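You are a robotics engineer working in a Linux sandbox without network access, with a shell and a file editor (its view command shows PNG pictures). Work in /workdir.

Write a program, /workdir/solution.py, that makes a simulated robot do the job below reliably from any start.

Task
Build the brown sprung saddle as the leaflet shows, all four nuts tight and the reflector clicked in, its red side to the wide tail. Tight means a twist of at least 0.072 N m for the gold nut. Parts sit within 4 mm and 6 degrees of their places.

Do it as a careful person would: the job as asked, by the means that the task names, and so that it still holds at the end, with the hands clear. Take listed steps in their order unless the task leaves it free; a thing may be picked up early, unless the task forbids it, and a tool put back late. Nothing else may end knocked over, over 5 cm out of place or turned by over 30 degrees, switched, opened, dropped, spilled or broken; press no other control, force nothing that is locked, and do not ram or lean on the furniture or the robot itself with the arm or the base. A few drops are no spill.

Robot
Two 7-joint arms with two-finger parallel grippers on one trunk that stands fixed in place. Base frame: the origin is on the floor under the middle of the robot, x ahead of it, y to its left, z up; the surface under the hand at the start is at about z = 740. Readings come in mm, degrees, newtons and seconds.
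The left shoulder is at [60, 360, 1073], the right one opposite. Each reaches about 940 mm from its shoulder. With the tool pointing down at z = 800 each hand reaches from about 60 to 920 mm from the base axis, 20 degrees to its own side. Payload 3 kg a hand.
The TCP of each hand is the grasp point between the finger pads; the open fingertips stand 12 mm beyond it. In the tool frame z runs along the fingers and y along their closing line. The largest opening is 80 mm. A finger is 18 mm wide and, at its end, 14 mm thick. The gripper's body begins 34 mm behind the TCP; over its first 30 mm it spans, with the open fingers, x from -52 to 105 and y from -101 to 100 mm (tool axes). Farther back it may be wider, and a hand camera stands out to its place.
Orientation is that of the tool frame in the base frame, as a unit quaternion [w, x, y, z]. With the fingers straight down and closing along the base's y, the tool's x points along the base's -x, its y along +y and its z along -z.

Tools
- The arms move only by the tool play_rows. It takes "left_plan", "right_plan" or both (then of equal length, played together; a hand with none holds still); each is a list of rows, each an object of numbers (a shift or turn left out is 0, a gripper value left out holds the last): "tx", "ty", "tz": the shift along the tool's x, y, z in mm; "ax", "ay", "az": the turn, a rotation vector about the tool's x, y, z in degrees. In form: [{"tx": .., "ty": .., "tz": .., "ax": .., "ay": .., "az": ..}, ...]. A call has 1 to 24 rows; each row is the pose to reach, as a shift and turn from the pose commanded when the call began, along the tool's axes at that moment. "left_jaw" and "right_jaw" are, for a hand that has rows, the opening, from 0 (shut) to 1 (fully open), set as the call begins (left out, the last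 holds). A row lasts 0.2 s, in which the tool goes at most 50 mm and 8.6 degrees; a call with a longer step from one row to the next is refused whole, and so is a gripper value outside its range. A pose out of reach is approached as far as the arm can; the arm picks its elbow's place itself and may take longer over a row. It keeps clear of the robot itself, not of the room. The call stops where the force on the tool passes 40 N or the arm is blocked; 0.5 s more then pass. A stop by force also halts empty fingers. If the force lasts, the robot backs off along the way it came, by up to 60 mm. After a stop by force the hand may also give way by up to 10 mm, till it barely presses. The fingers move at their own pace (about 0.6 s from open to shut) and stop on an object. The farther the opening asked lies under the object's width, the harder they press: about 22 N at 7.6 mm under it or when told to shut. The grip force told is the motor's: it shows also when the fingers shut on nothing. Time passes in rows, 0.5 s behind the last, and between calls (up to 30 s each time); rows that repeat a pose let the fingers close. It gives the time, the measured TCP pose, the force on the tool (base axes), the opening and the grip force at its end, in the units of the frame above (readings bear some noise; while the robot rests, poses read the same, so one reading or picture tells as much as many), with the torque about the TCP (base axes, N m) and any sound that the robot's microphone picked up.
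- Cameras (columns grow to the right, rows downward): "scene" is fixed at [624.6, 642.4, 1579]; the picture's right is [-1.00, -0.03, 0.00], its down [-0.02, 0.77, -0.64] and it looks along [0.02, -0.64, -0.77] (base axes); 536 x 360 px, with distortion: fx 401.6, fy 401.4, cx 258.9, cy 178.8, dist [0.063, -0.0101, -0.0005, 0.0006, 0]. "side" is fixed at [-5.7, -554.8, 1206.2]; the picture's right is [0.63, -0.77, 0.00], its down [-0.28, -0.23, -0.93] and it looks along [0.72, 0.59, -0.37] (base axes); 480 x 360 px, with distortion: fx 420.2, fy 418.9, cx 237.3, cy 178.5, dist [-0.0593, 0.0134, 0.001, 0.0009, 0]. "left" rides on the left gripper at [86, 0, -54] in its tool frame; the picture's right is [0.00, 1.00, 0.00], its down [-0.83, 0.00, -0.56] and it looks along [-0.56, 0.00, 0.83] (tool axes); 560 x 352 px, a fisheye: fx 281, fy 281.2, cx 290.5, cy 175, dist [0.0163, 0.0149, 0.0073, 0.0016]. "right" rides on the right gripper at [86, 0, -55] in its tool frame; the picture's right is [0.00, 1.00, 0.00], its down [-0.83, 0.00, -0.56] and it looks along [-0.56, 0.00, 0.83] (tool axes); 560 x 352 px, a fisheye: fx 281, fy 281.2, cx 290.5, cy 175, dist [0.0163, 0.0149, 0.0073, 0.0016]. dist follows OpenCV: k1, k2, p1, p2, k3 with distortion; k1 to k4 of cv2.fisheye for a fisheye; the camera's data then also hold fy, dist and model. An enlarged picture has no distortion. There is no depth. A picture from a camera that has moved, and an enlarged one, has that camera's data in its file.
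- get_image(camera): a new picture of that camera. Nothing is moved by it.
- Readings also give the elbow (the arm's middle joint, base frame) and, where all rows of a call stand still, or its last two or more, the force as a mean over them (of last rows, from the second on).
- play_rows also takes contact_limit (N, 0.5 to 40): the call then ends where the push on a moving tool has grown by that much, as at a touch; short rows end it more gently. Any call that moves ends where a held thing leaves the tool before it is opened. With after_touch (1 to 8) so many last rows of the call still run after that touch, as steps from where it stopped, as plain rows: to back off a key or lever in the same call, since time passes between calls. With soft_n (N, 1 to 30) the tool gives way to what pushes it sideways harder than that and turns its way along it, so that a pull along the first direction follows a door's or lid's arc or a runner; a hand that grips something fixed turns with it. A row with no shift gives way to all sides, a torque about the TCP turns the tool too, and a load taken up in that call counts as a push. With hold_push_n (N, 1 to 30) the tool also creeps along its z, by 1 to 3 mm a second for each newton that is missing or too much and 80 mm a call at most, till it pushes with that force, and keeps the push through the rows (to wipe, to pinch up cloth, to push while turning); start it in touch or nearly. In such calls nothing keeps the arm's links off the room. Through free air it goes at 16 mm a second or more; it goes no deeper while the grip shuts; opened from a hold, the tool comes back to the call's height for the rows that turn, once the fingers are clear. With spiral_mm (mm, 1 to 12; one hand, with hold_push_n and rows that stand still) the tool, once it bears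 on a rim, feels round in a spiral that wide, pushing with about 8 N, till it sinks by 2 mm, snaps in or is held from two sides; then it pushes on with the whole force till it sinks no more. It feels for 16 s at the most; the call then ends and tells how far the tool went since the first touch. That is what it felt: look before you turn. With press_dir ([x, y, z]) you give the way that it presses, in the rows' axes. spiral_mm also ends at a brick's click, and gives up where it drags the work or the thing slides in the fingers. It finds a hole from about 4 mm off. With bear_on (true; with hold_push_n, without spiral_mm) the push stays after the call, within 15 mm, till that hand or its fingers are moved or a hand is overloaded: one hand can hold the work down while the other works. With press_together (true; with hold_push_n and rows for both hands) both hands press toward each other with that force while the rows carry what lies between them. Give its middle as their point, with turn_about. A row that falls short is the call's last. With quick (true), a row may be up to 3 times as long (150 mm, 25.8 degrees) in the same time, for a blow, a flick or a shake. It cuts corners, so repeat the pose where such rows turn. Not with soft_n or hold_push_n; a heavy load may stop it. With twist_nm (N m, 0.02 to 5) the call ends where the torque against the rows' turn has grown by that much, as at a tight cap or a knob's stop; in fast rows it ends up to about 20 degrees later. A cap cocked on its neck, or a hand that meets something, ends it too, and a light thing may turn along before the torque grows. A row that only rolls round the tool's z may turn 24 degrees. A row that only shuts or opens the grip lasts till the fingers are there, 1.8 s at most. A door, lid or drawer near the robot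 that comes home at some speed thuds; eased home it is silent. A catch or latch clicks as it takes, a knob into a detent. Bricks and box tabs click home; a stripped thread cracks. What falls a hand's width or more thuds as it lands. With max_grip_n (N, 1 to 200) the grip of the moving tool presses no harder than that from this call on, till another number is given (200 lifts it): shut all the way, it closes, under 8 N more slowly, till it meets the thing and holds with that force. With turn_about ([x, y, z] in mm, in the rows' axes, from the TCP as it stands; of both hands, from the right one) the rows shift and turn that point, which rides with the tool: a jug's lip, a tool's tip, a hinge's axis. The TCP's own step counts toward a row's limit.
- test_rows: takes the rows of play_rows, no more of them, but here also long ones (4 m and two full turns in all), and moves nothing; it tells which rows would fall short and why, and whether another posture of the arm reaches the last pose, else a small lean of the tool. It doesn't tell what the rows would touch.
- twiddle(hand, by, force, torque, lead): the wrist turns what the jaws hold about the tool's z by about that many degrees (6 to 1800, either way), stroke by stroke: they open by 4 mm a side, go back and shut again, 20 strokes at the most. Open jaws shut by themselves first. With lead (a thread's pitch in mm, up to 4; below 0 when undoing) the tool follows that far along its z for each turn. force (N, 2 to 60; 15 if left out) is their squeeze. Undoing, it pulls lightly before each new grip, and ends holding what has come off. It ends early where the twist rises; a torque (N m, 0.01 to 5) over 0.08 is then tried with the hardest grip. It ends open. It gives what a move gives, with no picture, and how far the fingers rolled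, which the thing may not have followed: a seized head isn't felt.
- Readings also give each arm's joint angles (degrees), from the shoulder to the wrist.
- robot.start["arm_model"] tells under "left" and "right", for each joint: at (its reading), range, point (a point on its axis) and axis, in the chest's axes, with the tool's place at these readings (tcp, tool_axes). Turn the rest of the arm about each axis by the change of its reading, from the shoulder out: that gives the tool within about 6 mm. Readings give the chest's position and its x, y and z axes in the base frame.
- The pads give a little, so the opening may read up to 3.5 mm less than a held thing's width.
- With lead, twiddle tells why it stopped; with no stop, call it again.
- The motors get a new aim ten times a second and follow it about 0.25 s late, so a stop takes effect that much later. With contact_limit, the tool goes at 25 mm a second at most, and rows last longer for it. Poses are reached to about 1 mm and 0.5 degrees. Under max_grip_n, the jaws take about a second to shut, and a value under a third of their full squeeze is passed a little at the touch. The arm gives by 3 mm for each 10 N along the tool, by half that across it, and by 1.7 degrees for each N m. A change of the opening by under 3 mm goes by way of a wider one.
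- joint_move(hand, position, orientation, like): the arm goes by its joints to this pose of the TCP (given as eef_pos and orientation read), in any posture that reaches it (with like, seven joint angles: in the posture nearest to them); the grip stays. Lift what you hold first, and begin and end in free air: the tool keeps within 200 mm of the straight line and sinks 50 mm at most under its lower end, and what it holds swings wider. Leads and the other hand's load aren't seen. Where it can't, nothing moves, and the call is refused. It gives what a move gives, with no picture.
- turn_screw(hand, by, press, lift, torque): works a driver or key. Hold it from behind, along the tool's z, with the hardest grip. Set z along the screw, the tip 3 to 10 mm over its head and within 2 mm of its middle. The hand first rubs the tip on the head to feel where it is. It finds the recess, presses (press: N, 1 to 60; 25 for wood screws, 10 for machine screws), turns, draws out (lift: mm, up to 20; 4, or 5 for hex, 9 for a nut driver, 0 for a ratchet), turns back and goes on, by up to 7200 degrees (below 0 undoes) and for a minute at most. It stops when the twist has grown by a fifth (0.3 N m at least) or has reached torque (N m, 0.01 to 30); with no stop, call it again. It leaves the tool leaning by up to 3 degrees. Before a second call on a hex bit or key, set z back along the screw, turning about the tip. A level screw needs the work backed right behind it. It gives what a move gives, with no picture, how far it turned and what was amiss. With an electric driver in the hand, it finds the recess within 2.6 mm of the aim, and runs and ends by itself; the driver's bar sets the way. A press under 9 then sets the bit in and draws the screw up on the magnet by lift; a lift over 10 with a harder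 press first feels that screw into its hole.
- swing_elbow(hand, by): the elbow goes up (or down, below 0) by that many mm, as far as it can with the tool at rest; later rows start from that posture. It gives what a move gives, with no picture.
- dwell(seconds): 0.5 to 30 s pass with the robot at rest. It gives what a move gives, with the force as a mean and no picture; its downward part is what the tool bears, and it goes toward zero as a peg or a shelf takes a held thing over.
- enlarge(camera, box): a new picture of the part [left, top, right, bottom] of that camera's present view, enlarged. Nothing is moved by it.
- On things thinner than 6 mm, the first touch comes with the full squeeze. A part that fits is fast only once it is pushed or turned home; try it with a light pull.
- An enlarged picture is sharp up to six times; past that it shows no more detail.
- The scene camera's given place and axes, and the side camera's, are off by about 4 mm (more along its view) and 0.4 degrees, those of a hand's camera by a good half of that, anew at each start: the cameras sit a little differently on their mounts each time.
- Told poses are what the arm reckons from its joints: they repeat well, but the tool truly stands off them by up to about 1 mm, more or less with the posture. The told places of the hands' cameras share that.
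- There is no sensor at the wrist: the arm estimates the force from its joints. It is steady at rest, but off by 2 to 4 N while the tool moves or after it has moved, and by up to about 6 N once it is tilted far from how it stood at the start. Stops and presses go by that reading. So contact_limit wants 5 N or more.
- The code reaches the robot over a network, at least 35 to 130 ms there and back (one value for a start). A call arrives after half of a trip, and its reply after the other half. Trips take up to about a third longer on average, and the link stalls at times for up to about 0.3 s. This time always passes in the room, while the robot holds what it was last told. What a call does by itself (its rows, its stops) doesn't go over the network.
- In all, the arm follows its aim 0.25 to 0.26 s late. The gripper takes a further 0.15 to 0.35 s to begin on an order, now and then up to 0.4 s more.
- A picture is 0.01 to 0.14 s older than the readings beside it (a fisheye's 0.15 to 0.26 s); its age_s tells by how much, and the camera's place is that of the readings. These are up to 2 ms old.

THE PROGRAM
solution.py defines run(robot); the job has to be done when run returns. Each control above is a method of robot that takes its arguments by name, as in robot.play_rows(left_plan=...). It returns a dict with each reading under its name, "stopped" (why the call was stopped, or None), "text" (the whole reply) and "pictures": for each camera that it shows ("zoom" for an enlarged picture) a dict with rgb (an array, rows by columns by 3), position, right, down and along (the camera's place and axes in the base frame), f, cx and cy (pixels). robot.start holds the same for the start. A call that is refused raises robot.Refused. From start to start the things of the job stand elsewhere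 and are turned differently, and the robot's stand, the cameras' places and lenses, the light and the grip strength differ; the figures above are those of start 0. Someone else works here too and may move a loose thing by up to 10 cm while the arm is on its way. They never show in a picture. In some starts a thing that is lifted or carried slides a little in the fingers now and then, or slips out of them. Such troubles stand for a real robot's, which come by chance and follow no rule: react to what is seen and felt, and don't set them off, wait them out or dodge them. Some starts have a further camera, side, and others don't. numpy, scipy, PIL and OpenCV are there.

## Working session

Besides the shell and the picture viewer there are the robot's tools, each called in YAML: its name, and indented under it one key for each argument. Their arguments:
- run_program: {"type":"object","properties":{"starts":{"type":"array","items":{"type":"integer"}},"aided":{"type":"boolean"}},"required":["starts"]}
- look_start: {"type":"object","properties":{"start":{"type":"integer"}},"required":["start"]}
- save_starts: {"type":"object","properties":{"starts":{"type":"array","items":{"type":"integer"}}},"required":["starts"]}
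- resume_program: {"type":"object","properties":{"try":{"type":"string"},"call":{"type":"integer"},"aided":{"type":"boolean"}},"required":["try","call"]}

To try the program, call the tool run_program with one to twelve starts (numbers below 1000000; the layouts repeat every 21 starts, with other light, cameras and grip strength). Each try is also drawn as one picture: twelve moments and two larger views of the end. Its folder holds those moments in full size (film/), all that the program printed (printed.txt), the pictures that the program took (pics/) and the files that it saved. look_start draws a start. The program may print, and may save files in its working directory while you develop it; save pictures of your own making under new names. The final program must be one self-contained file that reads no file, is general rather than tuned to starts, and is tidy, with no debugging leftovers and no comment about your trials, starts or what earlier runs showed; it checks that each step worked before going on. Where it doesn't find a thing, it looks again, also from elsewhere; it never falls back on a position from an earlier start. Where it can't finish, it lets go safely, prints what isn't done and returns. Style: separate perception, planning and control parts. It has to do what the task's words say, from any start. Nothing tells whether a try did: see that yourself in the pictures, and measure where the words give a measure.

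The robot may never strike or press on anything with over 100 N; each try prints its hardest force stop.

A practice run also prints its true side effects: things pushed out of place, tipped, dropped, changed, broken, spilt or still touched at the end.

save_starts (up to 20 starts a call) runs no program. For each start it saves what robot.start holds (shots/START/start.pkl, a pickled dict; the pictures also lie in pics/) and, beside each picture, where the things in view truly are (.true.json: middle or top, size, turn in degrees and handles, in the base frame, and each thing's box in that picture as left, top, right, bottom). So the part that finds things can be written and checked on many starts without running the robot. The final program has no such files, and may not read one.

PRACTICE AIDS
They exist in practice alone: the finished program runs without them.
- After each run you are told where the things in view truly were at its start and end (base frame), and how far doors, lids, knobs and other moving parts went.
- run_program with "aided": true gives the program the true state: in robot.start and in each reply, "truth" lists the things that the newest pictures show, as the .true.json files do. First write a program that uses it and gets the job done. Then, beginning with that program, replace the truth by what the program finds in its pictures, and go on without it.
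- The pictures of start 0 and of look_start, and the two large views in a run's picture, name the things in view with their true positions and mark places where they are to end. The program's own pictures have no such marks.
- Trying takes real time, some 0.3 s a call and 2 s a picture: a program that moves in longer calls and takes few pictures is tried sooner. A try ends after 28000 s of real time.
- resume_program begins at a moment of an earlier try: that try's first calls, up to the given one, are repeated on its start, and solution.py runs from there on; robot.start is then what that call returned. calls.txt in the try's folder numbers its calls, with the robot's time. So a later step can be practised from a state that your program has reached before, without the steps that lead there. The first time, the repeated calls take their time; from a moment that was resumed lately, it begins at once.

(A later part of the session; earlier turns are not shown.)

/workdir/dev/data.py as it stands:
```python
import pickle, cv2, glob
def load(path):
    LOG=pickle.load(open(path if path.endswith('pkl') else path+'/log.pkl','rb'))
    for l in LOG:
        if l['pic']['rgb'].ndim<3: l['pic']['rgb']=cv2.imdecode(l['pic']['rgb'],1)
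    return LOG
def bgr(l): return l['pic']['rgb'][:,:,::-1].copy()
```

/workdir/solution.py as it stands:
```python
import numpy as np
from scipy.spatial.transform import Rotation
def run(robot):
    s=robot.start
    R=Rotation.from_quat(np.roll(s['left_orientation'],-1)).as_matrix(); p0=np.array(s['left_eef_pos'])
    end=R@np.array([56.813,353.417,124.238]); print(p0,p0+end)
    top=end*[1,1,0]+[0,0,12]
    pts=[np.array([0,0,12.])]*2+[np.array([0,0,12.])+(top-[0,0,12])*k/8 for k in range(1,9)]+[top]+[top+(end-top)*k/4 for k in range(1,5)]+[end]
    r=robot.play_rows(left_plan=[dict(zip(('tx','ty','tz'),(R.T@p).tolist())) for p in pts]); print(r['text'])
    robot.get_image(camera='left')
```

```bash
cd /workdir && cat src/40_arm.py src/42_crew.py
```

```text
# ======================================================================================================================
# Control
# ======================================================================================================================

class Trouble(Exception):
    """A step has not gone as planned."""


def told(picture):
    """The camera's pose as the picture's data give it."""
    return pose(picture["position"], rotvec(np.c_[picture["right"], picture["down"], picture["along"]]))


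def rows_for(start, poses):
    """The poses as rows of shifts and turns from the start."""
    rows, last = [], np.zeros(3)
    for step in inverse(start) @ np.array(poses):
        turn = rotvec(step)
        last = turn - 360 * unit(turn) if turn @ last < -90 ** 2 else turn
        rows.append(dict(zip(("tx", "ty", "tz", "ax", "ay", "az"), np.round(np.r_[step[:3, 3], last], 3).tolist())))
    return rows


class Arm:
    """One arm with its gripper and its camera. Its aim is the pose that it was last sent to; at is where it reads to be."""

    def __init__(self, robot, name):
        self.robot, self.name = robot, name
        self.reach = Reach(np.add(robot.start["chest position"], robot.start["arm_model"][name]["point"][0]))
        self.camera = robot.start["pictures"][name]
        self.mount, self.parked = MOUNT, False
        self.held, self.span = None, 0.0  # the part in the fingers, in the tool's frame, and its width there
        self.aim = told(self.camera) @ inverse(MOUNT)
        self._bias = robot.start[f"{name}_eef_pos"] - self.aim[:3, 3]
        self._read(robot.start)
        self.posture, self.trail = self.joints, [self.aim]

    def _read(self, reply):
        turn = Rotation.from_quat(np.roll(reply[f"{self.name}_orientation"], -1)).as_matrix()
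        self.at = pose(reply[f"{self.name}_eef_pos"] - self._bias, turn)
        self.joints = np.array(reply[f"{self.name}_joint angles"])
        self.width, self.heard = reply[f"{self.name}_gripper_width"], reply["text"].partition("heard:")[2].split("\n")[0]

    def play(self, poses, opening=None, **limits):
        """Takes the tool through the poses, a row each; tells whether it came to the last one."""
        jaw = {} if opening is None else {f"{self.name}_jaw": float(min(opening / WIDEST, 1))}
        for first in range(0, len(poses), 24):
            some = poses[first:first + 24]
            reply = self.robot.play_rows(**{f"{self.name}_plan": rows_for(self.aim, some)}, **jaw, **limits)
            self._read(reply)
            came = not reply["stopped"] and distance(self.at, some[-1]) < 12 and twist_between(self.at, some[-1]) < 4
            self.aim = some[-1] if came else self.at
            self.trail = (self.trail + some[:1 + np.argmin([distance(self.at, T) for T in some])])[-5:]
            if self.held and self.width < self.span - 5.5:
                raise Slip(self)
            if not came:
                return False
        return True

    def follow(self, corners, opening=None, rest=0):
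        """Goes briskly from corner to corner, and stays at the last for some rows."""
        poses = []
        for start, goal in zip([self.aim] + corners, corners):
            poses += self.reach.path(start, goal, 45) + [goal]
        return self.play(poses + corners[-1:] * rest, opening)

    def is_wound_up(self):
        """Whether the joints that roll have drifted far from the first posture."""
        return np.abs(self.joints - self.posture)[[0, 2, 4]].max() > 100

    def unwind(self):
        """Rises, and goes by its joints to its parking place in the first posture."""
        goal = self.reach.parking
        self.follow([self.reach.pulled_in(raised(self.aim, max(0.0, goal[2, 3] - self.aim[2, 3])))])
        self._read(self.robot.joint_move(hand=self.name, position=(goal[:3, 3] + self._bias).tolist(), like=self.posture.tolist(),
                                         orientation=np.roll(Rotation.from_matrix(goal[:3, :3]).as_quat(), 1).tolist()))
        self.aim = self.at

    def ease(self, goal, force=12):
        """Goes slowly to the goal, unless it touches something."""
        return self.play(self.reach.path(self.aim, goal, 5), contact_limit=force)

    def set_jaws(self, opening):
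        self.play([self.aim], opening)

    def screw(self, axis, by, step, lead=0.0, opening=None, **limits):
        """Turns the tool clockwise about the z of the axis frame, sinking by the lead for each turn; tells how far it got."""
        start, angles = self.aim, np.linspace(0, by, int(np.ceil(abs(by) / step)) + 1)[opening is None:]
        poses = [axis @ pose((0, 0, -lead * a / 360), (0, 0, -a)) @ inverse(axis) @ start for a in angles]
        if self.play(poses, opening, **limits):
            return by
        return by / 2 + wrapped(-rotvec(self.at @ inverse(start)) @ axis[:3, 2] - by / 2)

    def look(self, points=None, box=None):
        """An enlarged view of some points, or of a box in the camera's picture."""
        size = np.array(self.camera["rgb"].shape[1::-1])
        if box is None:
            pixels = Lens(self.aim @ self.mount, self.camera).pixels(points)
            box = [pixels.min(0), pixels.max(0)]
        low, high = np.reshape(box, (2, 2))
        box = np.r_[np.clip(low, 0, size - 40), np.clip(np.maximum(high, low + 40), 40, size)]
        reply = self.robot.enlarge(camera=self.name, box=np.rint(box).astype(int).tolist())
        picture = reply["pictures"]["zoom"]
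        tool = told(picture) @ inverse(MOUNT)
        off = tool @ inverse(self.aim)
        share = 0.6 if distance(tool, self.aim) < 1.2 else 1.0
        self.aim = nudged(self.aim, share * np.r_[(tool - self.aim)[:3, 3], rotvec(off)])
        return View(tool @ self.mount, picture, self.screens(tool))

    def screens(self, tool):
        """What the hand and its load hide from its camera when it stands at a pose."""
        return [(hand_shape(round(self.width)), tool)] + ([(self.held.kind.bulk, tool @ self.held.at)] if self.held else [])

    def own(self, view):
        """One of this arm's views, told in the tool's frame."""
        return View(self.mount, view.picture, [(view.screens[0][0], pose())])

    def calibrate(self):
        """Finds how the camera sits on the hand; tells whether the open fingers showed clearly."""
        fit = find_mount([View(MOUNT, self.look(box=FINGERS_BOX).picture)])
        if fit.support > 0.7:
            self.mount = fit.at
        return fit.support > 0.7


class Slip(Trouble):
    """A part has left the fingers; that is felt a few rows late."""

    def __init__(self, arm):
        super().__init__("it has slipped out of the fingers")
        self.part, arm.held = Part(arm.held.kind, arm.trail[0] @ arm.held.at, 0.0), None


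class Crew:
    """Gets the two arms about, one at a time, and keeps the scene up to date with what they see."""

    def __init__(self, robot):
        self.robot = robot
        self.arms = [Arm(robot, "left"), Arm(robot, "right")]
        self.scene = None
        self.shunned = []  # tool poses that have come to nothing
        self.surveys = 0

    def _go(self, arm, goal, opening=None, rest=0):
        for attempt in range(3):
            if arm.is_wound_up() and (attempt or not arm.held):
                arm.unwind()
            corners = plan_route(arm, goal, self.scene.relief()) if self.scene else [goal]
            if arm.follow(corners, opening, rest):
                return
        self.shunned.append(goal)
        raise Trouble(f"the {arm.name} arm could not get to its place")

    def travel(self, arm, goal, opening=None, rest=0):
        for other in self.arms:
            if other is not arm:
                self.park(other)
        arm.parked = False
        self._go(arm, goal, opening, rest)

    def park(self, arm):
        if not arm.parked:
            self._go(arm, arm.reach.parking, None if arm.held else WIDEST)
            arm.parked = True

    def withdraw(self, arm):
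        """Lifts the hand clear of everything, gently at first."""
        rise = lacking(arm, arm.aim, self.scene.relief())[0]
        if rise > 0:
            top = arm.reach.pulled_in(raised(arm.aim, rise + 1))
            arm.play([raised(arm.aim, min(rise, step)) for step in (2, 6, 12, 20, 32)] + arm.reach.path(
                raised(arm.aim, min(rise, 32)), top, 25))

    def views_of(self, target, radius, preferred=None):
        """Two close views of a place."""
        relief = self.scene.relief()
        plans = {arm: plan_vantage(arm, target, radius, relief, self.shunned) for arm in self.arms}
        arm = min(plans, key=lambda arm: plans[arm][1] + arm.parked + 4 * (arm is not preferred))
        if plans[arm][1] >= NEVER:
            raise Trouble("no hand can look there")
        views = []
        for tool in plans[arm][0]:
            self.travel(arm, tool, WIDEST, rest=2)
            views.append(arm.look(around(target, radius)))
        return views

    def views_over(self, arm, tool, rise, targets):
        """Two views of some places and of what the fingers hold, from over a tool pose."""
        points, views = np.vstack([around(target, 21) for target in targets]), []
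        for side in plan_sighting(arm, self.scene, tool, rise, targets):
            self.travel(arm, side, None if arm.held else WIDEST, rest=2)
            held = carry(arm.aim @ arm.held.at, arm.held.kind.bulk.corners()) if arm.held else points
            views.append(arm.look(np.vstack([points, held + 6, held - 6])))
        return views

    def find_work(self):
        """Finds the saddle and the leaflet, and learns how the hands' cameras sit."""
        views = [View(told(picture), picture) for picture in self.robot.start["pictures"].values()]
        fixed = [name for name in self.robot.start["pictures"] if name not in ("left", "right")]
        for arm in self.arms:
            self.park(arm)
        pictures = [self.robot.get_image(camera=name)["pictures"][name] for name in fixed]
        room = [View(told(picture), picture) for picture in pictures]
        saddle = find_saddle(views + room, TABLE_TOP)
        for arm, place in itertools.product(self.arms, ((400, 200, 1200), (550, 100, 1200))):
            if saddle is None:
                self.travel(arm, pose(np.multiply(place, (1, arm.reach.side, 1))) @ DOWN, rest=2)
                views.append(arm.look(box=SURVEY_BOX))
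                saddle = find_saddle(views[-2:], TABLE_TOP)
        if saddle is None:
            raise Trouble("the saddle is not to be seen")
        self.scene = Scene(saddle, find_leaflet(room, saddle))
        views = self._sweep()
        for least in (0.42, 0.36, 0.3):
            close = self.views_of(saddle[:3, 3] + (-20, 0, 35), 105)
            fit = max((fit_saddle(self.scene, close, play) for play in (5, 10)), key=lambda fit: fit.support)
            if fit.support > least:
                self.scene = Scene(fit.at, self.scene.leaflet if self.scene.leaflet is not None else find_leaflet(views, fit.at))
                return self._chart(views)
            self.shunned += [arm.aim for arm in self.arms]
        raise Trouble("the saddle's studs are not to be seen")

    def _sweep(self):
        views = []
        for arm in sorted(self.arms, key=lambda arm: arm.parked):
            for tool in survey_poses(arm.reach, self.scene.board, self.surveys):
                self.travel(arm, aloft(arm, tool, self.scene.relief()), WIDEST, rest=2)
                if arm.mount is MOUNT:
                    arm.calibrate()
                views.append(arm.look(box=SURVEY_BOX))
        self.surveys += 1
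        return views

    def _chart(self, views):
        scene = self.scene
        scene.take_in(spot_parts(scene, views, scene.board[:3, 3] + (20, 0, 0), (280, 470), decoys=scene.decoys))

    def survey(self):
        """Looks over the whole work place for loose parts."""
        self._chart(self._sweep())

    def inspect(self, part, arm):
        """Looks closely at where a part is thought to be; returns the parts that lie there now."""
        scene, place = self.scene, part.at[:3, 3]
        radius = part.kind.radius + (35 if part.support else 90)
        views = self.views_of(place, radius, arm)
        scene.loose.remove(part)
        found = spot_parts(scene, views, place, (radius + 30, radius + 30), [refit(part, views, scene.screens())])
        near = [other for other in found if distance(other.at, part.at) < radius - other.kind.radius]
        close = [polished(other, views, scene.screens(*scene.at_place_of(other))) for other in near]
        for other in close:
            other.close = True
        scene.take_in([other for other in found if other not in near] + close)
        if part.support and not part.close and not scene.at_place_of(part):
            scene.decoys.append(part)
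        return [other for other in close if other in scene.loose]
```

```bash
cd /workdir && cat src/44_job.py; ls dev; cat dev/build.py
```

```text
class Builder(Crew):
    """Carries the leaflet's steps out."""

    def install(self, kind, seat):
        """Gets a part of this kind onto its seat, trying anew when something goes wrong; tells whether it did."""
        for _ in range(8):
            try:
                self.recover()
                part = self.scene.on(kind, seat) or self.bring(kind, seat)
                if kind is NUT:
                    self.tighten(part)
                return True
            except (Trouble, self.robot.Refused) as trouble:
                print(f"{kind.name}: {trouble}")
                if isinstance(trouble, Slip):
                    self.scene.loose.append(self.scene.fallen(trouble.part))
        return False

    def recover(self):
        """Leaves both hands empty and clear of everything."""
        for arm in self.arms:
            self.withdraw(arm)
            if arm.held:
                self.put_down(arm, spare_places(self.scene, arm.held.kind, self.scene.relief()))

    def bring(self, kind, seat):
        for _ in range(3):
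            part, pick = self.choose(kind, seat)
            self.pick_up(part, pick)
            if pick.spare is None:
                return self.set_on(pick.arm, seat)
            self.put_down(pick.arm, [pick.spare])
        raise Trouble("no grip suits its seat")

    def choose(self, kind, seat):
        """A loose part of this kind that has just been seen closely, and the way to pick it up."""
        scene, first_survey, stuck = self.scene, self.surveys, []
        for _ in range(16):
            least = kind.sure if self.surveys < first_survey + 2 else kind.doubtful
            lead, arm = self.likeliest(kind, seat, least, stuck)
            if lead is not None:
                seen = [part for part in self.inspect(lead, arm) if part.kind is kind and part.support > least]
                for part in sorted(seen, key=lambda part: -part.support):
                    pick = plan_pick(self.arms, scene, part, seat, self.shunned)
                    if pick:
                        return part, pick
                stuck += [part for part in seen if not self.drag(part)]
            elif self.surveys < first_survey + 3:
                self.survey()
            else:
                break
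        scene.decoys.clear()
        raise Trouble("none is to be found where a hand can take it")

    def likeliest(self, kind, seat, least, stuck):
        """The loose part that is most worth a close look in the search for a kind, and the arm that might take it."""
        leads = [(2 * NEVER, None, None)]
        for part in self.scene.loose:
            if part.kind is kind and (part.support > least or not part.close) and part not in stuck:
                pick = plan_pick(self.arms, self.scene, part, seat, self.shunned)
                doubt = 20 * (part.support > 0 and not self.scene.is_credible(part)) - 40 * (part.support or kind.sure)
                leads.append((min(pick.cost if pick else NEVER, 12) + doubt, part, pick and pick.arm))
            elif part.kind.look == kind.look and not part.close and self.scene.has_too_many(part.kind):
                leads.append((NEVER + part.support, part, None))
        return min(leads, key=lambda lead: lead[0])[1:]

    def drag(self, part):
        """Slides a part toward a place where it can be gripped; tells whether there was a way to try that."""
        scene, drag = self.scene, plan_drag(self.arms, self.scene, part, self.shunned)
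        if drag is None:
            return False
        arm = drag.arm
        self.shunned.append(drag.tool)
        self.travel(arm, arm.reach.pulled_in(aloft(arm, drag.tool, scene.relief())), drag.opening, rest=4)
        arm.follow([raised(drag.tool, arm.aim[2, 3] - drag.tool[2, 3])])
        start = raised(drag.tool, 4 * drag.hooked)
        if arm.ease(start) or arm.ease(start):
            if drag.hooked:
                arm.ease(raised(drag.tool, -5), 7)
                start = raised(drag.tool, min(arm.at[2, 3] - drag.tool[2, 3] - 1.5, 0))
            arm.play([start] + arm.reach.path(start, shifted(start, drag.shift), 5), contact_limit=25)
            part.at = shifted(part.at, (arm.at - start)[:3, 3] * (0.8, 0.8, 0))
        part.support, part.close = 0.0, False
        self.withdraw(arm)
        return True

    def pick_up(self, part, pick):
        arm, kind, scene = pick.arm, part.kind, self.scene
        self.travel(arm, arm.reach.pulled_in(aloft(arm, pick.tool, scene.relief())), WIDEST, rest=2)
        view = arm.look(around(pick.at[:3, 3], kind.radius + 15))
        now = fit_part(kind, pick.at, [view], scene.screens(part), (1.5, 1.5, 0.3), 1, 1.5)
        if now.support < min(0.7 * part.support, 1.4 * kind.doubtful):
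            part.support, part.close = 0.0, False
            self.shunned.append(pick.tool)
            raise Trouble("it is not to be seen where it was")
        tool = shifted(pick.tool, np.clip((now.at - pick.at)[:3, 3], -2, 2))
        arm.play([raised(tool, arm.aim[2, 3] - tool[2, 3])], pick.opening)
        if not arm.ease(tool):
            arm.ease(tool)
        if arm.at[2, 3] > tool[2, 3] + 2:
            self.shunned.append(tool)
            raise Trouble("the fingers met something on their way down")
        arm.set_jaws(0)
        if not gripped(arm.width, pick.width, 1 + pick.excess):
            arm.set_jaws(pick.opening)
            self.shunned.append(tool)
            raise Trouble("the fingers did not close on it as they should")
        scene.loose.remove(part)
        arm.held, arm.span = Part(kind, inverse(pick.grip)), pick.width
        self.withdraw(arm)

    def let_go(self, arm):
        """Takes the push off the held part, opens the fingers and lifts them away; returns where the part was left."""
        at, arm.held = arm.at @ arm.held.at, None
        arm.play([raised(arm.aim, max(0.0, arm.at[2, 3] - arm.aim[2, 3]))], arm.width + GAPE - 1)
        return at

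    def put_down(self, arm, places):
        """Sets the held part down at the first of the places that suits, or else as it is held."""
        kind, relief = arm.held.kind, self.scene.relief()
        turns = ((place, plan_setting(arm, place, relief, any_turn)) for any_turn in (kind.turns, True) for place in places)
        place = next((place @ turn for place, turn in turns if turn is not None), None)
        if place is None:
            place = pose(places[0][:3, 3] if places else self.scene.fallen(Part(kind, arm.aim)).at[:3, 3],
                         (arm.aim @ arm.held.at)[:3, :3])
        tool = place @ inverse(arm.held.at)
        self.travel(arm, aloft(arm, tool, relief))
        if not arm.ease(raised(tool, -4)):
            arm.ease(raised(tool, -4))
        self.scene.loose.append(Part(kind, self.let_go(arm)))
        self.withdraw(arm)

    def line_up(self, arm, seat):
        """Looks at the held part and its seat together; returns the tool's pose that brings the one onto the other."""
        scene, kind = self.scene, arm.held.kind
        for _ in range(3):
            turn = plan_setting(arm, scene.saddle @ seat, scene.relief_for(seat), kind.turns, FIRST_STROKE if kind is NUT else 0)
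            if turn is None:
                break
            planned = scene.saddle @ seat @ turn @ inverse(arm.held.at)
            views = self.views_over(arm, planned, kind.entry + CRUISE, carry(scene.saddle, kind.landmarks(seat)))
            arm.held = fit_held(arm.held, [arm.own(view) for view in views])
            fit = fit_saddle(scene, views)
            if fit.support > 0.25:
                scene.saddle = fit.at
            tool = seating_pose(arm.held, planned, scene.saddle @ seat)
            if (fit.support > 0.25 and arm.held.support > kind.doubtful and distance(tool, planned) < 6
                    and twist_between(tool, planned) < 6):
                return tool
        raise Trouble("it cannot be lined up with its seat")

    def set_on(self, arm, seat):
        """Lowers the held part onto its seat and leaves it there."""
        scene, kind = self.scene, arm.held.kind
        goal = pose((*seat[:2, 3], THREAD_START)) if kind is NUT else seat
        for _ in range(4):
            tool = self.line_up(arm, goal)
            arm.follow([raised(tool, arm.aim[2, 3] - tool[2, 3])])
            if self.lower(arm, tool):
                break
            arm.ease(raised(arm.aim, tool[2, 3] + kind.entry + 3 - arm.aim[2, 3]), 20)
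            self.withdraw(arm)
        else:
            raise Trouble("it does not go down onto its seat")
        if kind is NUT:
            return self.start_thread(arm, goal)
        clicked, part = kind.clicks and "snap" in arm.heard, Part(kind, inverse(scene.saddle) @ self.let_go(arm))
        scene.fitted.append(part)
        self.withdraw(arm)
        if not clicked:
            self.confirm(arm, part, seat)
        part.at = seat
        return part

    @staticmethod
    def lower(arm, tool):
        """Presses the held part down to where the tool's pose puts it; tells whether it came there."""
        kind = arm.held.kind
        for force in kind.presses:
            arm.ease(raised(tool, -kind.overshoot), force)
            if "snap" in arm.heard if kind.clicks else arm.at[2, 3] - tool[2, 3] < kind.slack:
                return True
        return arm.at[2, 3] - tool[2, 3] < kind.slack

    def confirm(self, arm, part, seat):
        """Makes sure that a part which has been let go sits on its seat."""
        scene, kind = self.scene, part.kind
        place = scene.saddle @ part.at
        place[2, 3] = (scene.saddle @ seat)[2, 3]
        arm.follow([arm.aim], WIDEST)
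        view = arm.look(around(place[:3, 3], kind.radius + 15))
        seen = fit_part(kind, place, [view], scene.screens(part), (1, 1, 1.5), 1.5, 3)
        if not is_seated(seen, scene.saddle @ seat):
            views = self.views_of(place[:3, 3], kind.radius + 40, arm)
            scene.saddle = fit_saddle(scene, views).at
            seen = fit_placed(kind, place, views, scene.screens(part), range(0, int(kind.entry) + 1, 7))
        if not is_seated(seen, scene.saddle @ seat):
            scene.fitted.remove(part)
            scene.loose.append(seen if seen.support > kind.doubtful else scene.fallen(seen))
            raise Trouble("it does not sit on its seat")

    def start_thread(self, arm, goal):
        """Gives the held nut, which touches its stud, a first stroke and lets go of it."""
        scene = self.scene
        axis = arm.aim @ arm.held.at
        turn = spin(heading((inverse(scene.saddle) @ axis)[:3, 0]))
        arm.play([raised(arm.aim, -0.7)])
        turned = arm.screw(pose(axis[:3, 3]), FIRST_STROKE, 8, PITCH)
        nut = Part(NUT, goal @ turn @ screwed(turned), arm.held.support)
        self.let_go(arm)
        scene.fitted.append(nut)
        self.withdraw(arm)
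        return nut

    def tighten(self, nut):
        """Runs a nut down its stud until a fresh grip can hardly turn it any more."""
        scene = self.scene
        for _ in range(20):
            strokes = plan_strokes(self.arms, scene, nut, self.shunned)
            if strokes is None:
                raise Trouble("no hand can turn it")
            arm, place = strokes.arm, scene.saddle @ nut.at
            views = self.views_over(arm, place @ strokes.grip, 0, [place[:3, 3]])
            seen = fit_placed(NUT, place, views, scene.screens(nut))
            if seen.support < 0.8 * NUT.doubtful:
                scene.fitted.remove(nut)
                scene.loose.append(scene.fallen(seen))
                raise Trouble("it has not stayed on its stud")
            off = (seen.at - place)[:3, 3]
            scene.saddle = shifted(scene.saddle, off * (1, 1, 0))
            nut.at = pose(nut.at[:3, 3] + UP * off[2] * (abs(off[2]) > 1.2)) @ spin(heading((inverse(scene.saddle) @ seen.at)[:3, 0]))
            turned, stopped = self.run_strokes(nut, strokes, pose(seen.at[:3, 3]) @ spin(heading(seen.at[:3, 0])))
            if stopped and turned < 20:
                if nut.at[2, 3] < NUT_SEAT + 1.2:
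                    return
                self.shunned.append(place @ strokes.grip)
        raise Trouble("it does not come tight")

    def run_strokes(self, nut, strokes, axis):
        """One run of strokes on a nut; tells how far it turned, and whether its twist stopped the hand."""
        arm, start, turned, stopped = strokes.arm, axis @ strokes.grip, 0.0, False
        brisk = 18 if strokes.upright else 8
        arm.follow([raised(start, arm.aim[2, 3] - start[2, 3])], NUT_GAPE + 2)
        if arm.ease(start) or arm.ease(start):
            while not stopped and turned < strokes.total:
                if turned and arm.screw(axis, -strokes.sweep, brisk, opening=NUT_GAPE) != -strokes.sweep:
                    break
                arm.set_jaws(0)
                if not gripped(arm.width, NUT.widths[0]):
                    break
                left = nut.at[2, 3] - NUT_SEAT
                step, twist = (4, 0.2) if left < 0.1 else (7.5, 0.2) if left < 0.9 else (brisk, 0.35)
                got = arm.screw(axis, strokes.sweep, step, PITCH, twist_nm=twist)
                nut.at = nut.at @ screwed(got)
                turned, stopped = turned + got, got < strokes.sweep
            arm.set_jaws(NUT_GAPE)
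        if not turned and not stopped:
            self.shunned.append(start)
        self.withdraw(arm)
        return turned, stopped

    def finish(self):
        """Lets go of whatever is still held, and takes both hands clear."""
        for step in [self.recover] * (self.scene is not None) + [functools.partial(self.park, arm) for arm in self.arms]:
            try:
                step()
            except (Trouble, self.robot.Refused) as trouble:
                print(f"clearing the hands: {trouble}")


def run(robot):
    builder = Builder(robot)
    steps = [(kind, seat) for kind in KINDS for seat in kind.seats]
    try:
        builder.find_work()
        while steps and builder.install(*steps[0]):
            steps.pop(0)
    except (Trouble, robot.Refused) as trouble:
        print(trouble)
    builder.finish()
    print("Not done: " + ", ".join(kind.name for kind, _ in steps) if steps else "The saddle is built.")
base.py
build.py
chk.py
collect.py
cover.py
data.py
dims.py
dims2.py
dragdbg.py
dragtest.py
dragtest2.py
errs.py
explore.py
explore2.py
fing.py
fix.py
frozen.py
hard.py
heldtest.py
helpers.py
leaf.py
leaflets.pkl
lib.py
mech.py
mech2.py
mech3.py
mech4.py
mech5.py
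mont.py
par.sh
plantest.py
post.py
reflsets.pkl
reflsets.py
refltest.py
show.py
span.sh
spotall.py
spr.py
springtest.py
sub.py
t2.py
t_yellow.py
tri.py
tri1.py
"""build.py [dev] [stop=N] [resume=RUNDIR:CALL] [extra=FILE]"""
import sys,glob,pickle,base64,zlib
opt=dict((a.split('=')+[''])[:2] for a in sys.argv[1:])
s=''.join(open(f).read() for f in sorted(glob.glob('/workdir/src/*.py')))
if opt:
    s+='\n\n'+open('/workdir/dev/frozen.py').read()+open('/workdir/dev/post.py').read()
    if 'stop' in opt: s+=f"STOP_AT={opt['stop']}\n"
    if 'max' in opt: s+=f"MAXTROUBLE={opt['max']}\n"
    if 'resume' in opt:
        d,c=opt['resume'].split(':'); S=pickle.load(open(d+'/log.pkl','rb'))['checks'][int(c)]
        s+=f"RESUME={base64.b64encode(zlib.compress(pickle.dumps(S)))!r}\nRESUME_CALL={c}\n"
    if 'extra' in opt: s+=open(opt['extra']).read()
compile(s,'solution.py','exec')
open('/workdir/solution.py','w').write(s); print(len(s.split('\n')),'lines')
```

```bash
cd /workdir && cp -r src src_023 && cat dev/sub.py && cat dev/post.py | head -120 && grep -n "relief(\|\.parts(" src/*.py | cut -c1-170
```

```text
def sub(p,*pairs):
    p='/workdir/src/'+p.split('/')[-1]; s=open(p).read()
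    for a,b in pairs:
        assert s.count(a)==1,(p,a,s.count(a))
        s=s.replace(a,b)
    open(p,'w').write(s)
import pickle,time,sys,traceback,base64,zlib
np.set_printoptions(precision=1,suppress=True,linewidth=200)
DEV=dict(calls=0,t=0.,truth=[],log=[],moves=[],text=[],depth=0,checks={})
NAMES={'wide coil spring':WIDE_SPRING,'slim coil spring':SLIM_SPRING,'large spring cap':LARGE_CAP,'small spring cap':SMALL_CAP,'rail frame':RAIL,'gold nut':NUT,'tail reflector':REFLECTOR}
def note(*a): DEV['text'].append(f"[{DEV['calls']} {DEV['t']:.0f}s] "+' '.join(map(str,a)))
_print=print
def print(*a):
    note('PRINT',*a); _print(f"[{DEV['calls']}]",*a); DEV['troubles']=DEV.get('troubles',0)+1
    if DEV['troubles']>MAXTROUBLE and sys._getframe(1).f_code.co_name=='install': raise RuntimeError('too many troubles')
MAXTROUBLE=5
_hs=hand_shape
def hand_shape(o):
    s=_hs(o); _HANDS[id(s)]=o; return s
class Spy:
    def __init__(s,r): s._r=r; s.start=r.start; s.Refused=r.Refused
    def __getattr__(s,name):
        def call(**kw):
            r=getattr(s._r,name)(**kw)
            if DEV['calls']>1500: raise RuntimeError('too many calls')
            DEV['calls']+=1; DEV['t']=r.get('time',DEV['t'])
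            if r.get('truth') and name in('enlarge','get_image'): DEV['truth']=r['truth']
            extra=[l for l in r['text'].split('\n') if not l.startswith(('stops so far','left_','right_','chest','time')) and 'joints allow a turn' not in l] if name=='play_rows' else []
            if r.get('stopped') or extra: note('    reply',[e[:150] for e in extra],r.get('stopped') if r.get('stopped') not in extra else '',{k:v for k,v in kw.items() if 'plan' not in k})
            DEV['moves'].append((DEV['calls'],name,{k:(v[-1],len(v)) if 'plan' in k else v for k,v in kw.items()},{k:v for k,v in r.items() if k not in('pictures','text','truth')}))
            return r
        return call
def vs_truth(kind,at):
    T=[t for t in DEV['truth'] if NAMES.get(t['name']) is kind]
    if not T: return ''
    c=at[:3,3]+(at[:3,:3]@[-2.5,0,6] if kind is RAIL else 0); t=min(T,key=lambda t:np.linalg.norm(c-t['centre']))
    y=f" dyaw {wrapped(heading(at[:3,0])-t['yaw']-90,60 if kind is NUT else 360):.0f}" if kind in(RAIL,NUT,REFLECTOR) else ''
    return f" err {c-t['centre']} truetilt {t['tilt']}{y}"
def show(p,T=np.eye(4)): return f"{p.kind.name} {(T@p.at)[:3,3]} tilt {angle((T@p.at)[:3,2],UP):.0f} sup {p.support:.2f}{vs_truth(p.kind,T@p.at)}"
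def tool_text(arm,T): return f"{arm.name} lean {angle(T[:3,2],-UP):.0f} turn {sum(arm.reach.turn(T)):.0f} str {arm.reach.stretch(T):.0f}"
def spy(name,say):
    f=globals()[name]
    def g(*a,**k):
        if DEV['depth']: return f(*a,**k)
        args=freeze(a); DEV['depth']+=1; t0=time.process_time()
        try: r=f(*a,**k)
        finally: DEV['depth']-=1
        DEV['log'].append(dict(f=name,by=sys._getframe(1).f_code.co_name,call=DEV['calls'],args=args,out=freeze(r),truth=DEV['truth']))
        note(f"#{len(DEV['log'])-1} {name}/{DEV['log'][-1]['by']} {time.process_time()-t0:.0f}s",say(r,*a)); return r
    globals()[name]=g
def saddle_text(r,sc,*a):
    t=[t for t in DEV['truth'] if t['name']=='brown saddle']
    return f"moved {(r.at-sc.saddle)[:3,3]} {rotvec(r.at@inverse(sc.saddle))[2]:.1f} sup {r.support:.2f} n {len(r.weights)}"+(f" err {r.at[:3,3]-t[0]['centre']-[0,0,5]} yaw {rotvec(r.at)[2]:.1f}/{t[0]['yaw']+90}" if t else '')
spy('find_saddle',lambda r,*a:None if r is None else f"{r[:3,3]} {rotvec(r)}")
spy('find_leaflet',lambda r,*a:None if r is None else f"{r[:3,3]} {rotvec(r)}")
spy('find_mount',lambda r,*a:f"{(r.at-MOUNT)[:3,3]} sup {r.support:.2f}")
spy('spot_parts',lambda r,*a:''.join('\n        '+show(p) for p in r))
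spy('polished',lambda r,p,*a:show(r)+f" moved {(r.at-p.at)[:3,3]}")
spy('fit_part',lambda r,k,g,*a:show(r)+f" moved {(r.at-g)[:3,3]}")
spy("fit_placed",lambda r,k,g,*a:show(r)+f" moved {(r.at-g)[:3,3]}")
spy('fit_saddle',saddle_text)
spy('fit_held',lambda r,h,*a:f"moved {(r.at-h.at)[:3,3]} axis {rotvec(swing(h.at[:3,2],r.at[:3,2]))} "+show(r,DEV['arm'].at))
spy('plan_pick',lambda r,arms,sc,p,*a:f"{p.at[:3,3]} "+('NONE' if r is None else f"cost {r.cost:.1f} {tool_text(r.arm,r.tool)} griplean {angle(r.grip[:3,2],-UP):.0f} skew {twist_between(r.tool,r.at@r.grip):.0f} spare {r.spare is not None}"))
spy('plan_strokes',lambda r,arms,sc,n,*a:f"nut z {n.at[2,3]:.2f} "+('NONE' if r is None else f"sweep {r.sweep} cost {r.cost:.1f} {tool_text(r.arm,sc.saddle@n.at@r.grip)}"))
if 'plan_drag' in globals(): spy('plan_drag',lambda r,*a:'NONE' if r is None else f"{tool_text(r.arm,r.tool)} open {r.opening} hooked {r.hooked} slopes {np.degrees(np.arcsin(r.tool[2,:2]))} by {r.shift} cost {r.cost:.1f}")
def after(cls,name,say):
    f=getattr(cls,name)
    def g(self,*a,**k):
        r=f(self,*a,**k); s=say(r,self,*a)
        if s: note('  ',s)
        return r
    setattr(cls,name,g)
_look=Arm.look
def look(self,*a,**k):
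    DEV['arm']=self; aim=self.aim; v=_look(self,*a,**k); tool=v.frame@inverse(self.mount)
    DEV['moves'].append((DEV['calls'],'look',self.name,dict(aim=aim,tool=tool,at=self.at))); return v
Arm.look=look
def last(arm,key): return [m for m in DEV['moves'] if m[1]=='play_rows'][-1][3][arm.name+'_'+key]
after(Arm,'ease',lambda r,s,goal,*a:f"ease {r} short {(s.at-goal)[:3,3]} F {last(s,'contact_force')} w {s.width}")
after(Arm,'set_jaws',lambda r,s,o:f"jaws {s.width} grip {last(s,'grip_force')} F {last(s,'contact_force')} off {(s.at-s.aim)[:3,3]}" if o==0 else '')
after(Arm,'screw',lambda r,s,ax,by,step,*a:f"screw {by} step {step} got {r:.0f} T {last(s,'torque')[2]} F {last(s,'contact_force')} w {s.width} off {(s.at-s.aim)[:3,3]}" if by>0 or r!=by else '')
after(Arm,'unwind',lambda r,s:f'UNWOUND {s.joints} off {(s.at-s.reach.parking)[:3,3]}')
_install=Builder.install
def install(self,kind,seat):
    DEV['checks'][DEV['calls']]=freeze(dict(scene=self.scene,arms=self.arms,shunned=self.shunned,surveys=self.surveys))
    note('=========',kind.name,seat[:3,3])
    if STOP_AT is not None and KINDS.index(kind)>=STOP_AT: return False
    return _install(self,kind,seat)
Builder.install=install
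STOP_AT=None; RESUME=None; EXTRA=None
_find=Builder.find_work
def find_work(self):
    if RESUME is None: return _find(self)
    S=thaw(pickle.loads(zlib.decompress(base64.b64decode(RESUME))))
    for arm,old in zip(self.arms,S.pop('arms')): vars(arm).update(vars(old))
    vars(self).update(S)
    if EXTRA: EXTRA(self)
Builder.find_work=find_work
_run=run
def run(robot):
    if RESUME is not None:
        DEV['calls']=RESUME_CALL
        pics={n:robot.get_image(camera=n)['pictures'][n] for n in('left','right')}; DEV['calls']+=2
        robot.start['pictures']=pics; robot.start['arm_model']={n:{'point':[[60,y,0]]} for n,y in(('left',360),('right',-360))}
        robot.start.setdefault('chest position',[0,0,1073.])
    try: _run(Spy(robot))
    except Exception: note(traceback.format_exc()); _print(traceback.format_exc()[-700:])
    finally:
        open('dev.txt','w').write('\n'.join(DEV['text'])+'\n')
        pickle.dump(dict(log=DEV['log'],moves=DEV['moves'],pics=PICS,checks=DEV['checks']),open('log.pkl','wb'))
        _print('calls',DEV['calls'],'time',DEV['t'])
src/24_scene.py:80:    def relief(self, *without):
src/24_scene.py:81:        return self.fixtures.with_things(self.furniture()[2:] + [(STUDS_SHAPE, self.saddle)] + self.parts(*without))
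src/24_scene.py:85:        return self.relief(*(part for part in self.fitted if isinstance(part.kind, Spring) and distance(part.at, seat) < 25))
src/24_scene.py:89:        return self.furniture()[1:] + self.parts(*without)
src/26_find.py:218:    screens = [(SHELL, scene.saddle), *scene.parts()]
src/30_plan.py:213:    kind, relief, round_seat = part.kind, scene.relief(part), scene.relief_for(seat)
src/30_plan.py:300:    relief, shares, drags = scene.relief(part), np.linspace(0, 1, 7), []
src/30_plan.py:301:    starts = {False: scene.relief()} | ({True: relief} if part.kind.turns and part.at[2, 2] > 0.8 else {})
src/30_plan.py:359:    relief, marks, options = scene.relief(), np.vstack([target + ring(12, 0, 8) for target in targets]), []
src/30_plan.py:384:    turns, options, relief = np.arange(0, -360, -5), [], scene.relief(nut)
src/42_crew.py:17:            corners = plan_route(arm, goal, self.scene.relief()) if self.scene else [goal]
src/42_crew.py:37:        rise = lacking(arm, arm.aim, self.scene.relief())[0]
src/42_crew.py:45:        relief = self.scene.relief()
src/42_crew.py:96:                self.travel(arm, aloft(arm, tool, self.scene.relief()), WIDEST, rest=2)
src/44_job.py:26:                self.put_down(arm, spare_places(self.scene, arm.held.kind, self.scene.relief()))
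src/44_job.py:76:        self.travel(arm, arm.reach.pulled_in(aloft(arm, drag.tool, scene.relief())), drag.opening, rest=4)
src/44_job.py:91:        self.travel(arm, arm.reach.pulled_in(aloft(arm, pick.tool, scene.relief())), WIDEST, rest=2)
src/44_job.py:122:        kind, relief = arm.held.kind, self.scene.relief()
```

```bash
cd /workdir && cat dev/lib.py dev/heldtest.py dev/par.sh; cat dev/plantest.py | head -60
```

```text
import glob,sys,os
sys.path.insert(0,os.path.dirname(__file__))
for _f in sorted(glob.glob('/workdir/src/*.py')): exec(compile(open(_f).read(),_f,'exec'))
from mont import mont
from data import load
np.set_printoptions(precision=2,suppress=True,linewidth=170)
def told(pic): return pose(pic['position'],np.c_[pic['right'],pic['down'],pic['along']])
def overlay(view,items,screens=(),scale=1):
    im=cv2.resize(view.rgb[:,:,::-1],None,fx=scale,fy=scale,interpolation=cv2.INTER_CUBIC)
    for shape,at in items:
        P,_,_,K=shape.contour(carry(inverse(at),view.eye))
        if not len(P): continue
        P=carry(at,P); s=view.sees(P,screens)
        for (u,v),k in zip((view.pixels(P[s])+.5)*scale-.5,K[s]):
            cv2.circle(im,(int(u*16),int(v*16)),14,[(0,255,0),(255,0,255),(0,255,255),(255,255,0),(0,0,255),(0,0,255)][k],-1,cv2.LINE_AA,4)
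    return im
NAMES={'wide coil spring':WIDE_SPRING,'slim coil spring':SLIM_SPRING,'large spring cap':LARGE_CAP,'small spring cap':SMALL_CAP,'rail frame':RAIL,'gold nut':NUT,'tail reflector':REFLECTOR}
def judge(p,T,c=np.zeros(3)):
    at=p.at[:3,3]+(p.at[:3,:3]@[-2.5,0,6] if p.kind is RAIL else 0)
    T=[t for t in T if t['name'] in NAMES]
    t=min(T,key=lambda t:np.linalg.norm(at-t['centre'])); e=at-t['centre']; tilt=angle(p.at[:3,2],UP)
    if p.kind.look==SHINY: tilt=min(tilt,180-tilt)
    ok='FALSE' if np.linalg.norm(e)>15 else 'KIND' if NAMES[t['name']] is not p.kind else 'POSE' if np.linalg.norm(e)>3.5 or abs(tilt-(min(t['tilt'],180-t['tilt']) if p.kind.look==SHINY else t['tilt']))>8 else 'ok'
    y=''
    if p.kind in (RAIL,REFLECTOR,NUT) and ok!='FALSE' and tilt<45:
        y=wrapped(heading(p.at[:3,0])-t['yaw']-90,60 if p.kind is NUT else 360); ok=ok if abs(y)<8 else 'YAW'; y=f'dyaw {y:.1f}'
    return ok,t,f"{ok:5s} {p.kind.name:11s} sup {p.support:.2f} sc {getattr(p,'score',0):.2f} at {(p.at[:3,3]-c).round()} "+('' if ok=='FALSE' else f"err {e.round(1)} tilt {tilt:.0f}/{t['tilt']} {y}")
import pickle
exec(open('/workdir/dev/frozen.py').read())
class Run:
    def __init__(s,d):
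        d=f'/workdir/runs/{d}' if os.path.isdir(f'/workdir/runs/{d}') else glob.glob(f'/workdir/runs/{d}*')[0]
        vars(s).update(pickle.load(open(d+'/log.pkl','rb')))
    def __getitem__(s,k): return thaw(s.log[k],s.pics)
import sys,time; sys.path.insert(0,'dev')
import lib
from lib import *
part=int(os.environ.get('PART',0)); parts=int(os.environ.get('PARTS',1))
INFO={}
def near_or_far(fitted, guess, others):
    near = fitted(guess, False)
    wide = sorted((fitted(other, True) for other in others), key=lambda fit: -fit.support)
    far = max((fitted(fit.at, False) for fit in wide[:2]), key=lambda fit: fit.support)
    INFO.update(near=near,far=far)
    return far if far.support > 1.15 * near.support else near
lib.near_or_far=near_or_far
only=os.environ.get('KINDS','').split(',')
for n,d in enumerate(sorted(glob.glob('runs/02[1-9]_*'))):
    if n%parts!=part or not os.path.exists(d+'/log.pkl'): continue
    R=Run(d[5:])
    for k,l in enumerate(R.log):
        if l['f'] not in sys.argv[1:] or l['by']=='<genexpr>': continue
        e=R[k]; t0=time.time()
        if l['f']=='fit_held':
            if only[0] and e['out'].kind.name not in only: continue
            old=e['out']; new=fit_held(*e['args']); dt=time.time()-t0
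            dd=(new.at-old.at)[:3,3]; ang=angle(new.at[:3,2],old.at[:3,2]); a,b=INFO['near'],INFO['far']
            print(d[5:],k,'held',old.kind.name,f'{old.support:.2f}->{new.support:.2f}',dd,f'{ang:.1f} t{dt:.1f} | near {a.support:.2f} far {b.support:.2f} apart {distance(a.at,b.at):.1f} {angle(a.at[:3,2],b.at[:3,2]):.0f}',flush=True)
        else:
            old=e['out']; sc,V=e['args'][:2]; new=fit_saddle(sc,V); dt=time.time()-t0
            t=[t for t in e['truth'] if t['name']=='brown saddle']
            dd=(new.at-old.at)[:3,3]; ang=rotvec(new.at@inverse(old.at))[2]; a,b=INFO['near'],INFO['far']
            def er(f): return f"{(f.at[:3,3]-t[0]['centre']-[0,0,5]).round(1)} yaw {rotvec(f.at)[2]-t[0]['yaw']-90:.1f}" if t else ''
            if np.linalg.norm(dd)>1.2 or abs(ang)>0.7 or (distance(a.at,b.at)>2.5 and b.support>a.support): print(d[5:],k,l['by'],f'n {len(new.weights)} {old.support:.2f}->{new.support:.2f}',er(old),'->',er(new),f't{dt:.1f} | near {a.support:.2f} far {b.support:.2f} apart {distance(a.at,b.at):.1f}',flush=True)
#!/bin/bash
# runs a test in two halves
(PART=0 PARTS=2 OMP_NUM_THREADS=1 python3 "$@" > /tmp/par0.txt 2>&1 &
PART=1 PARTS=2 OMP_NUM_THREADS=1 python3 "$@" > /tmp/par1.txt 2>&1; wait); sort -V /tmp/par0.txt /tmp/par1.txt
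import sys; sys.path.insert(0,'dev')
from lib import *
import json,time,pickle
LY=90
class FakeArm:
    def __init__(s,name,side):
        s.name=name; s.reach=Reach(np.array([60,360*side,1073.])); s.aim=s.reach.parking; s.width=80; s.held=None; s.parked=True
def truth_scene(s):
    T=[]
    for f in glob.glob(f'shots/{s}/pics/*.true.json'):
        for t in json.load(open(f))['things']:
            if not any(t['name']==u['name'] and t['centre']==u['centre'] for u in T): T.append(t)
    c=np.array([t['centre'] for t in T if t['name']=='brown saddle'][0]); c[2]=830
    try: L=pickle.load(open('dev/leaflets.pkl','rb'))
    except Exception: L={}
    if s not in L:
        S=pickle.load(open(f'shots/{s}/start.pkl','rb'))
        L[s]=find_leaflet([View(told(p),p) for k,p in S['pictures'].items() if k in('scene','side')],pose(c)); pickle.dump(L,open('dev/leaflets.pkl','wb'))
    sc=Scene(pose(c),L[s])
    for t in T:
        if t['name'] in NAMES:
            k=NAMES[t['name']]; at=pose(t['centre'])@spin(t['yaw']+90)
            if k is RAIL: at=at@pose((2.5,0,-6))
            p=Part(k,at); p.tilt=t['tilt']
            if t['tilt']>60: p.at=at@tipped(t['tilt']) if k is REFLECTOR else pose(t['centre'])@spin(t['yaw']+LY)@tipped(t['tilt'])
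            elif t['tilt']>5:
                C=k.bulk.corners(); C=np.vstack([C,C*[.7,.7,1],C*[.4,.4,1]])
                def pen(a):
                    P=carry(pose(t['centre'],t['tilt']*np.array([np.cos(a),np.sin(a),0]))@spin(t['yaw']+90),C); return (np.maximum(sc.fixtures.under(P)+.5-P[:,2],0)**2).sum()
                a=min(np.radians(np.arange(0,360,3)),key=pen)
                p.at=pose(t['centre'],t['tilt']*np.array([np.cos(a),np.sin(a),0]))@spin(t['yaw']+90)
            sc.loose.append(p)
    return sc
def describe(arm,tool):
    return f"lean {angle(tool[:3,2],-UP):.0f} turn {sum(arm.reach.turn(tool)):.0f} str {arm.reach.stretch(tool):.0f}"
if __name__=='__main__':
  for s in map(int,sys.argv[1:]):
    sc=truth_scene(s); arms=[FakeArm('left',1),FakeArm('right',-1)]
    print('== layout',s,sc.saddle[:2,3],len(sc.loose))
    for kind in KINDS:
        for seat in kind.seats:
            t0=time.time()
            picks=[(plan_pick(arms,sc,p,seat,[]),p) for p in sc.loose if p.kind is kind]
            dt=(time.time()-t0)/max(1,len(picks))
            ok=[x for x in picks if x[0]]
            if not ok:
                print('  NONE',kind.name,[(p.at[:3,3]-sc.saddle[:3,3],p.tilt) for _,p in picks])
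                if picks: sc.loose.remove(picks[0][1])
                sc.fitted.append(Part(kind,seat)); continue
            pick,p=min(ok,key=lambda x:x[0].cost); arm=pick.arm
            for a in arms: a.parked=a is not arm
            v=plan_vantage(arm,p.at[:3,3],kind.radius+35,sc.relief())
            for again in range(3):
                if pick.spare is None: break
                print(f"  STAGE {kind.name} {arm.name} tilt {p.tilt} cost {pick.cost:.1f} [{describe(arm,pick.tool)}] skew {twist_between(pick.tool,pick.at@pick.grip):.0f} to {(pick.spare[:3,3]-sc.saddle[:3,3]).round()} axis {pick.spare[:3,2].round(1)} {dt:.1f}s")
                p.at=pick.spare; pick=plan_pick(arms,sc,p,seat,[]); arm=pick.arm
            sc.loose.remove(p); arm.held=Part(kind,inverse(pick.grip)); arm.width=pick.width-1
            line=f"  {kind.name:11s} {arm.name:5s} tilt {p.tilt} cost {pick.cost:.1f} skew {twist_between(pick.tool,pick.at@pick.grip):.0f} vant {v[1]:.1f} [{describe(arm,pick.tool)}] {dt:.1f}s"
            goal=pose((*seat[:2,3],THREAD_START)) if kind is NUT else seat
            turn=plan_setting(arm,sc.saddle@goal,sc.relief_for(seat),kind.turns,120 if kind is NUT else 0)
```

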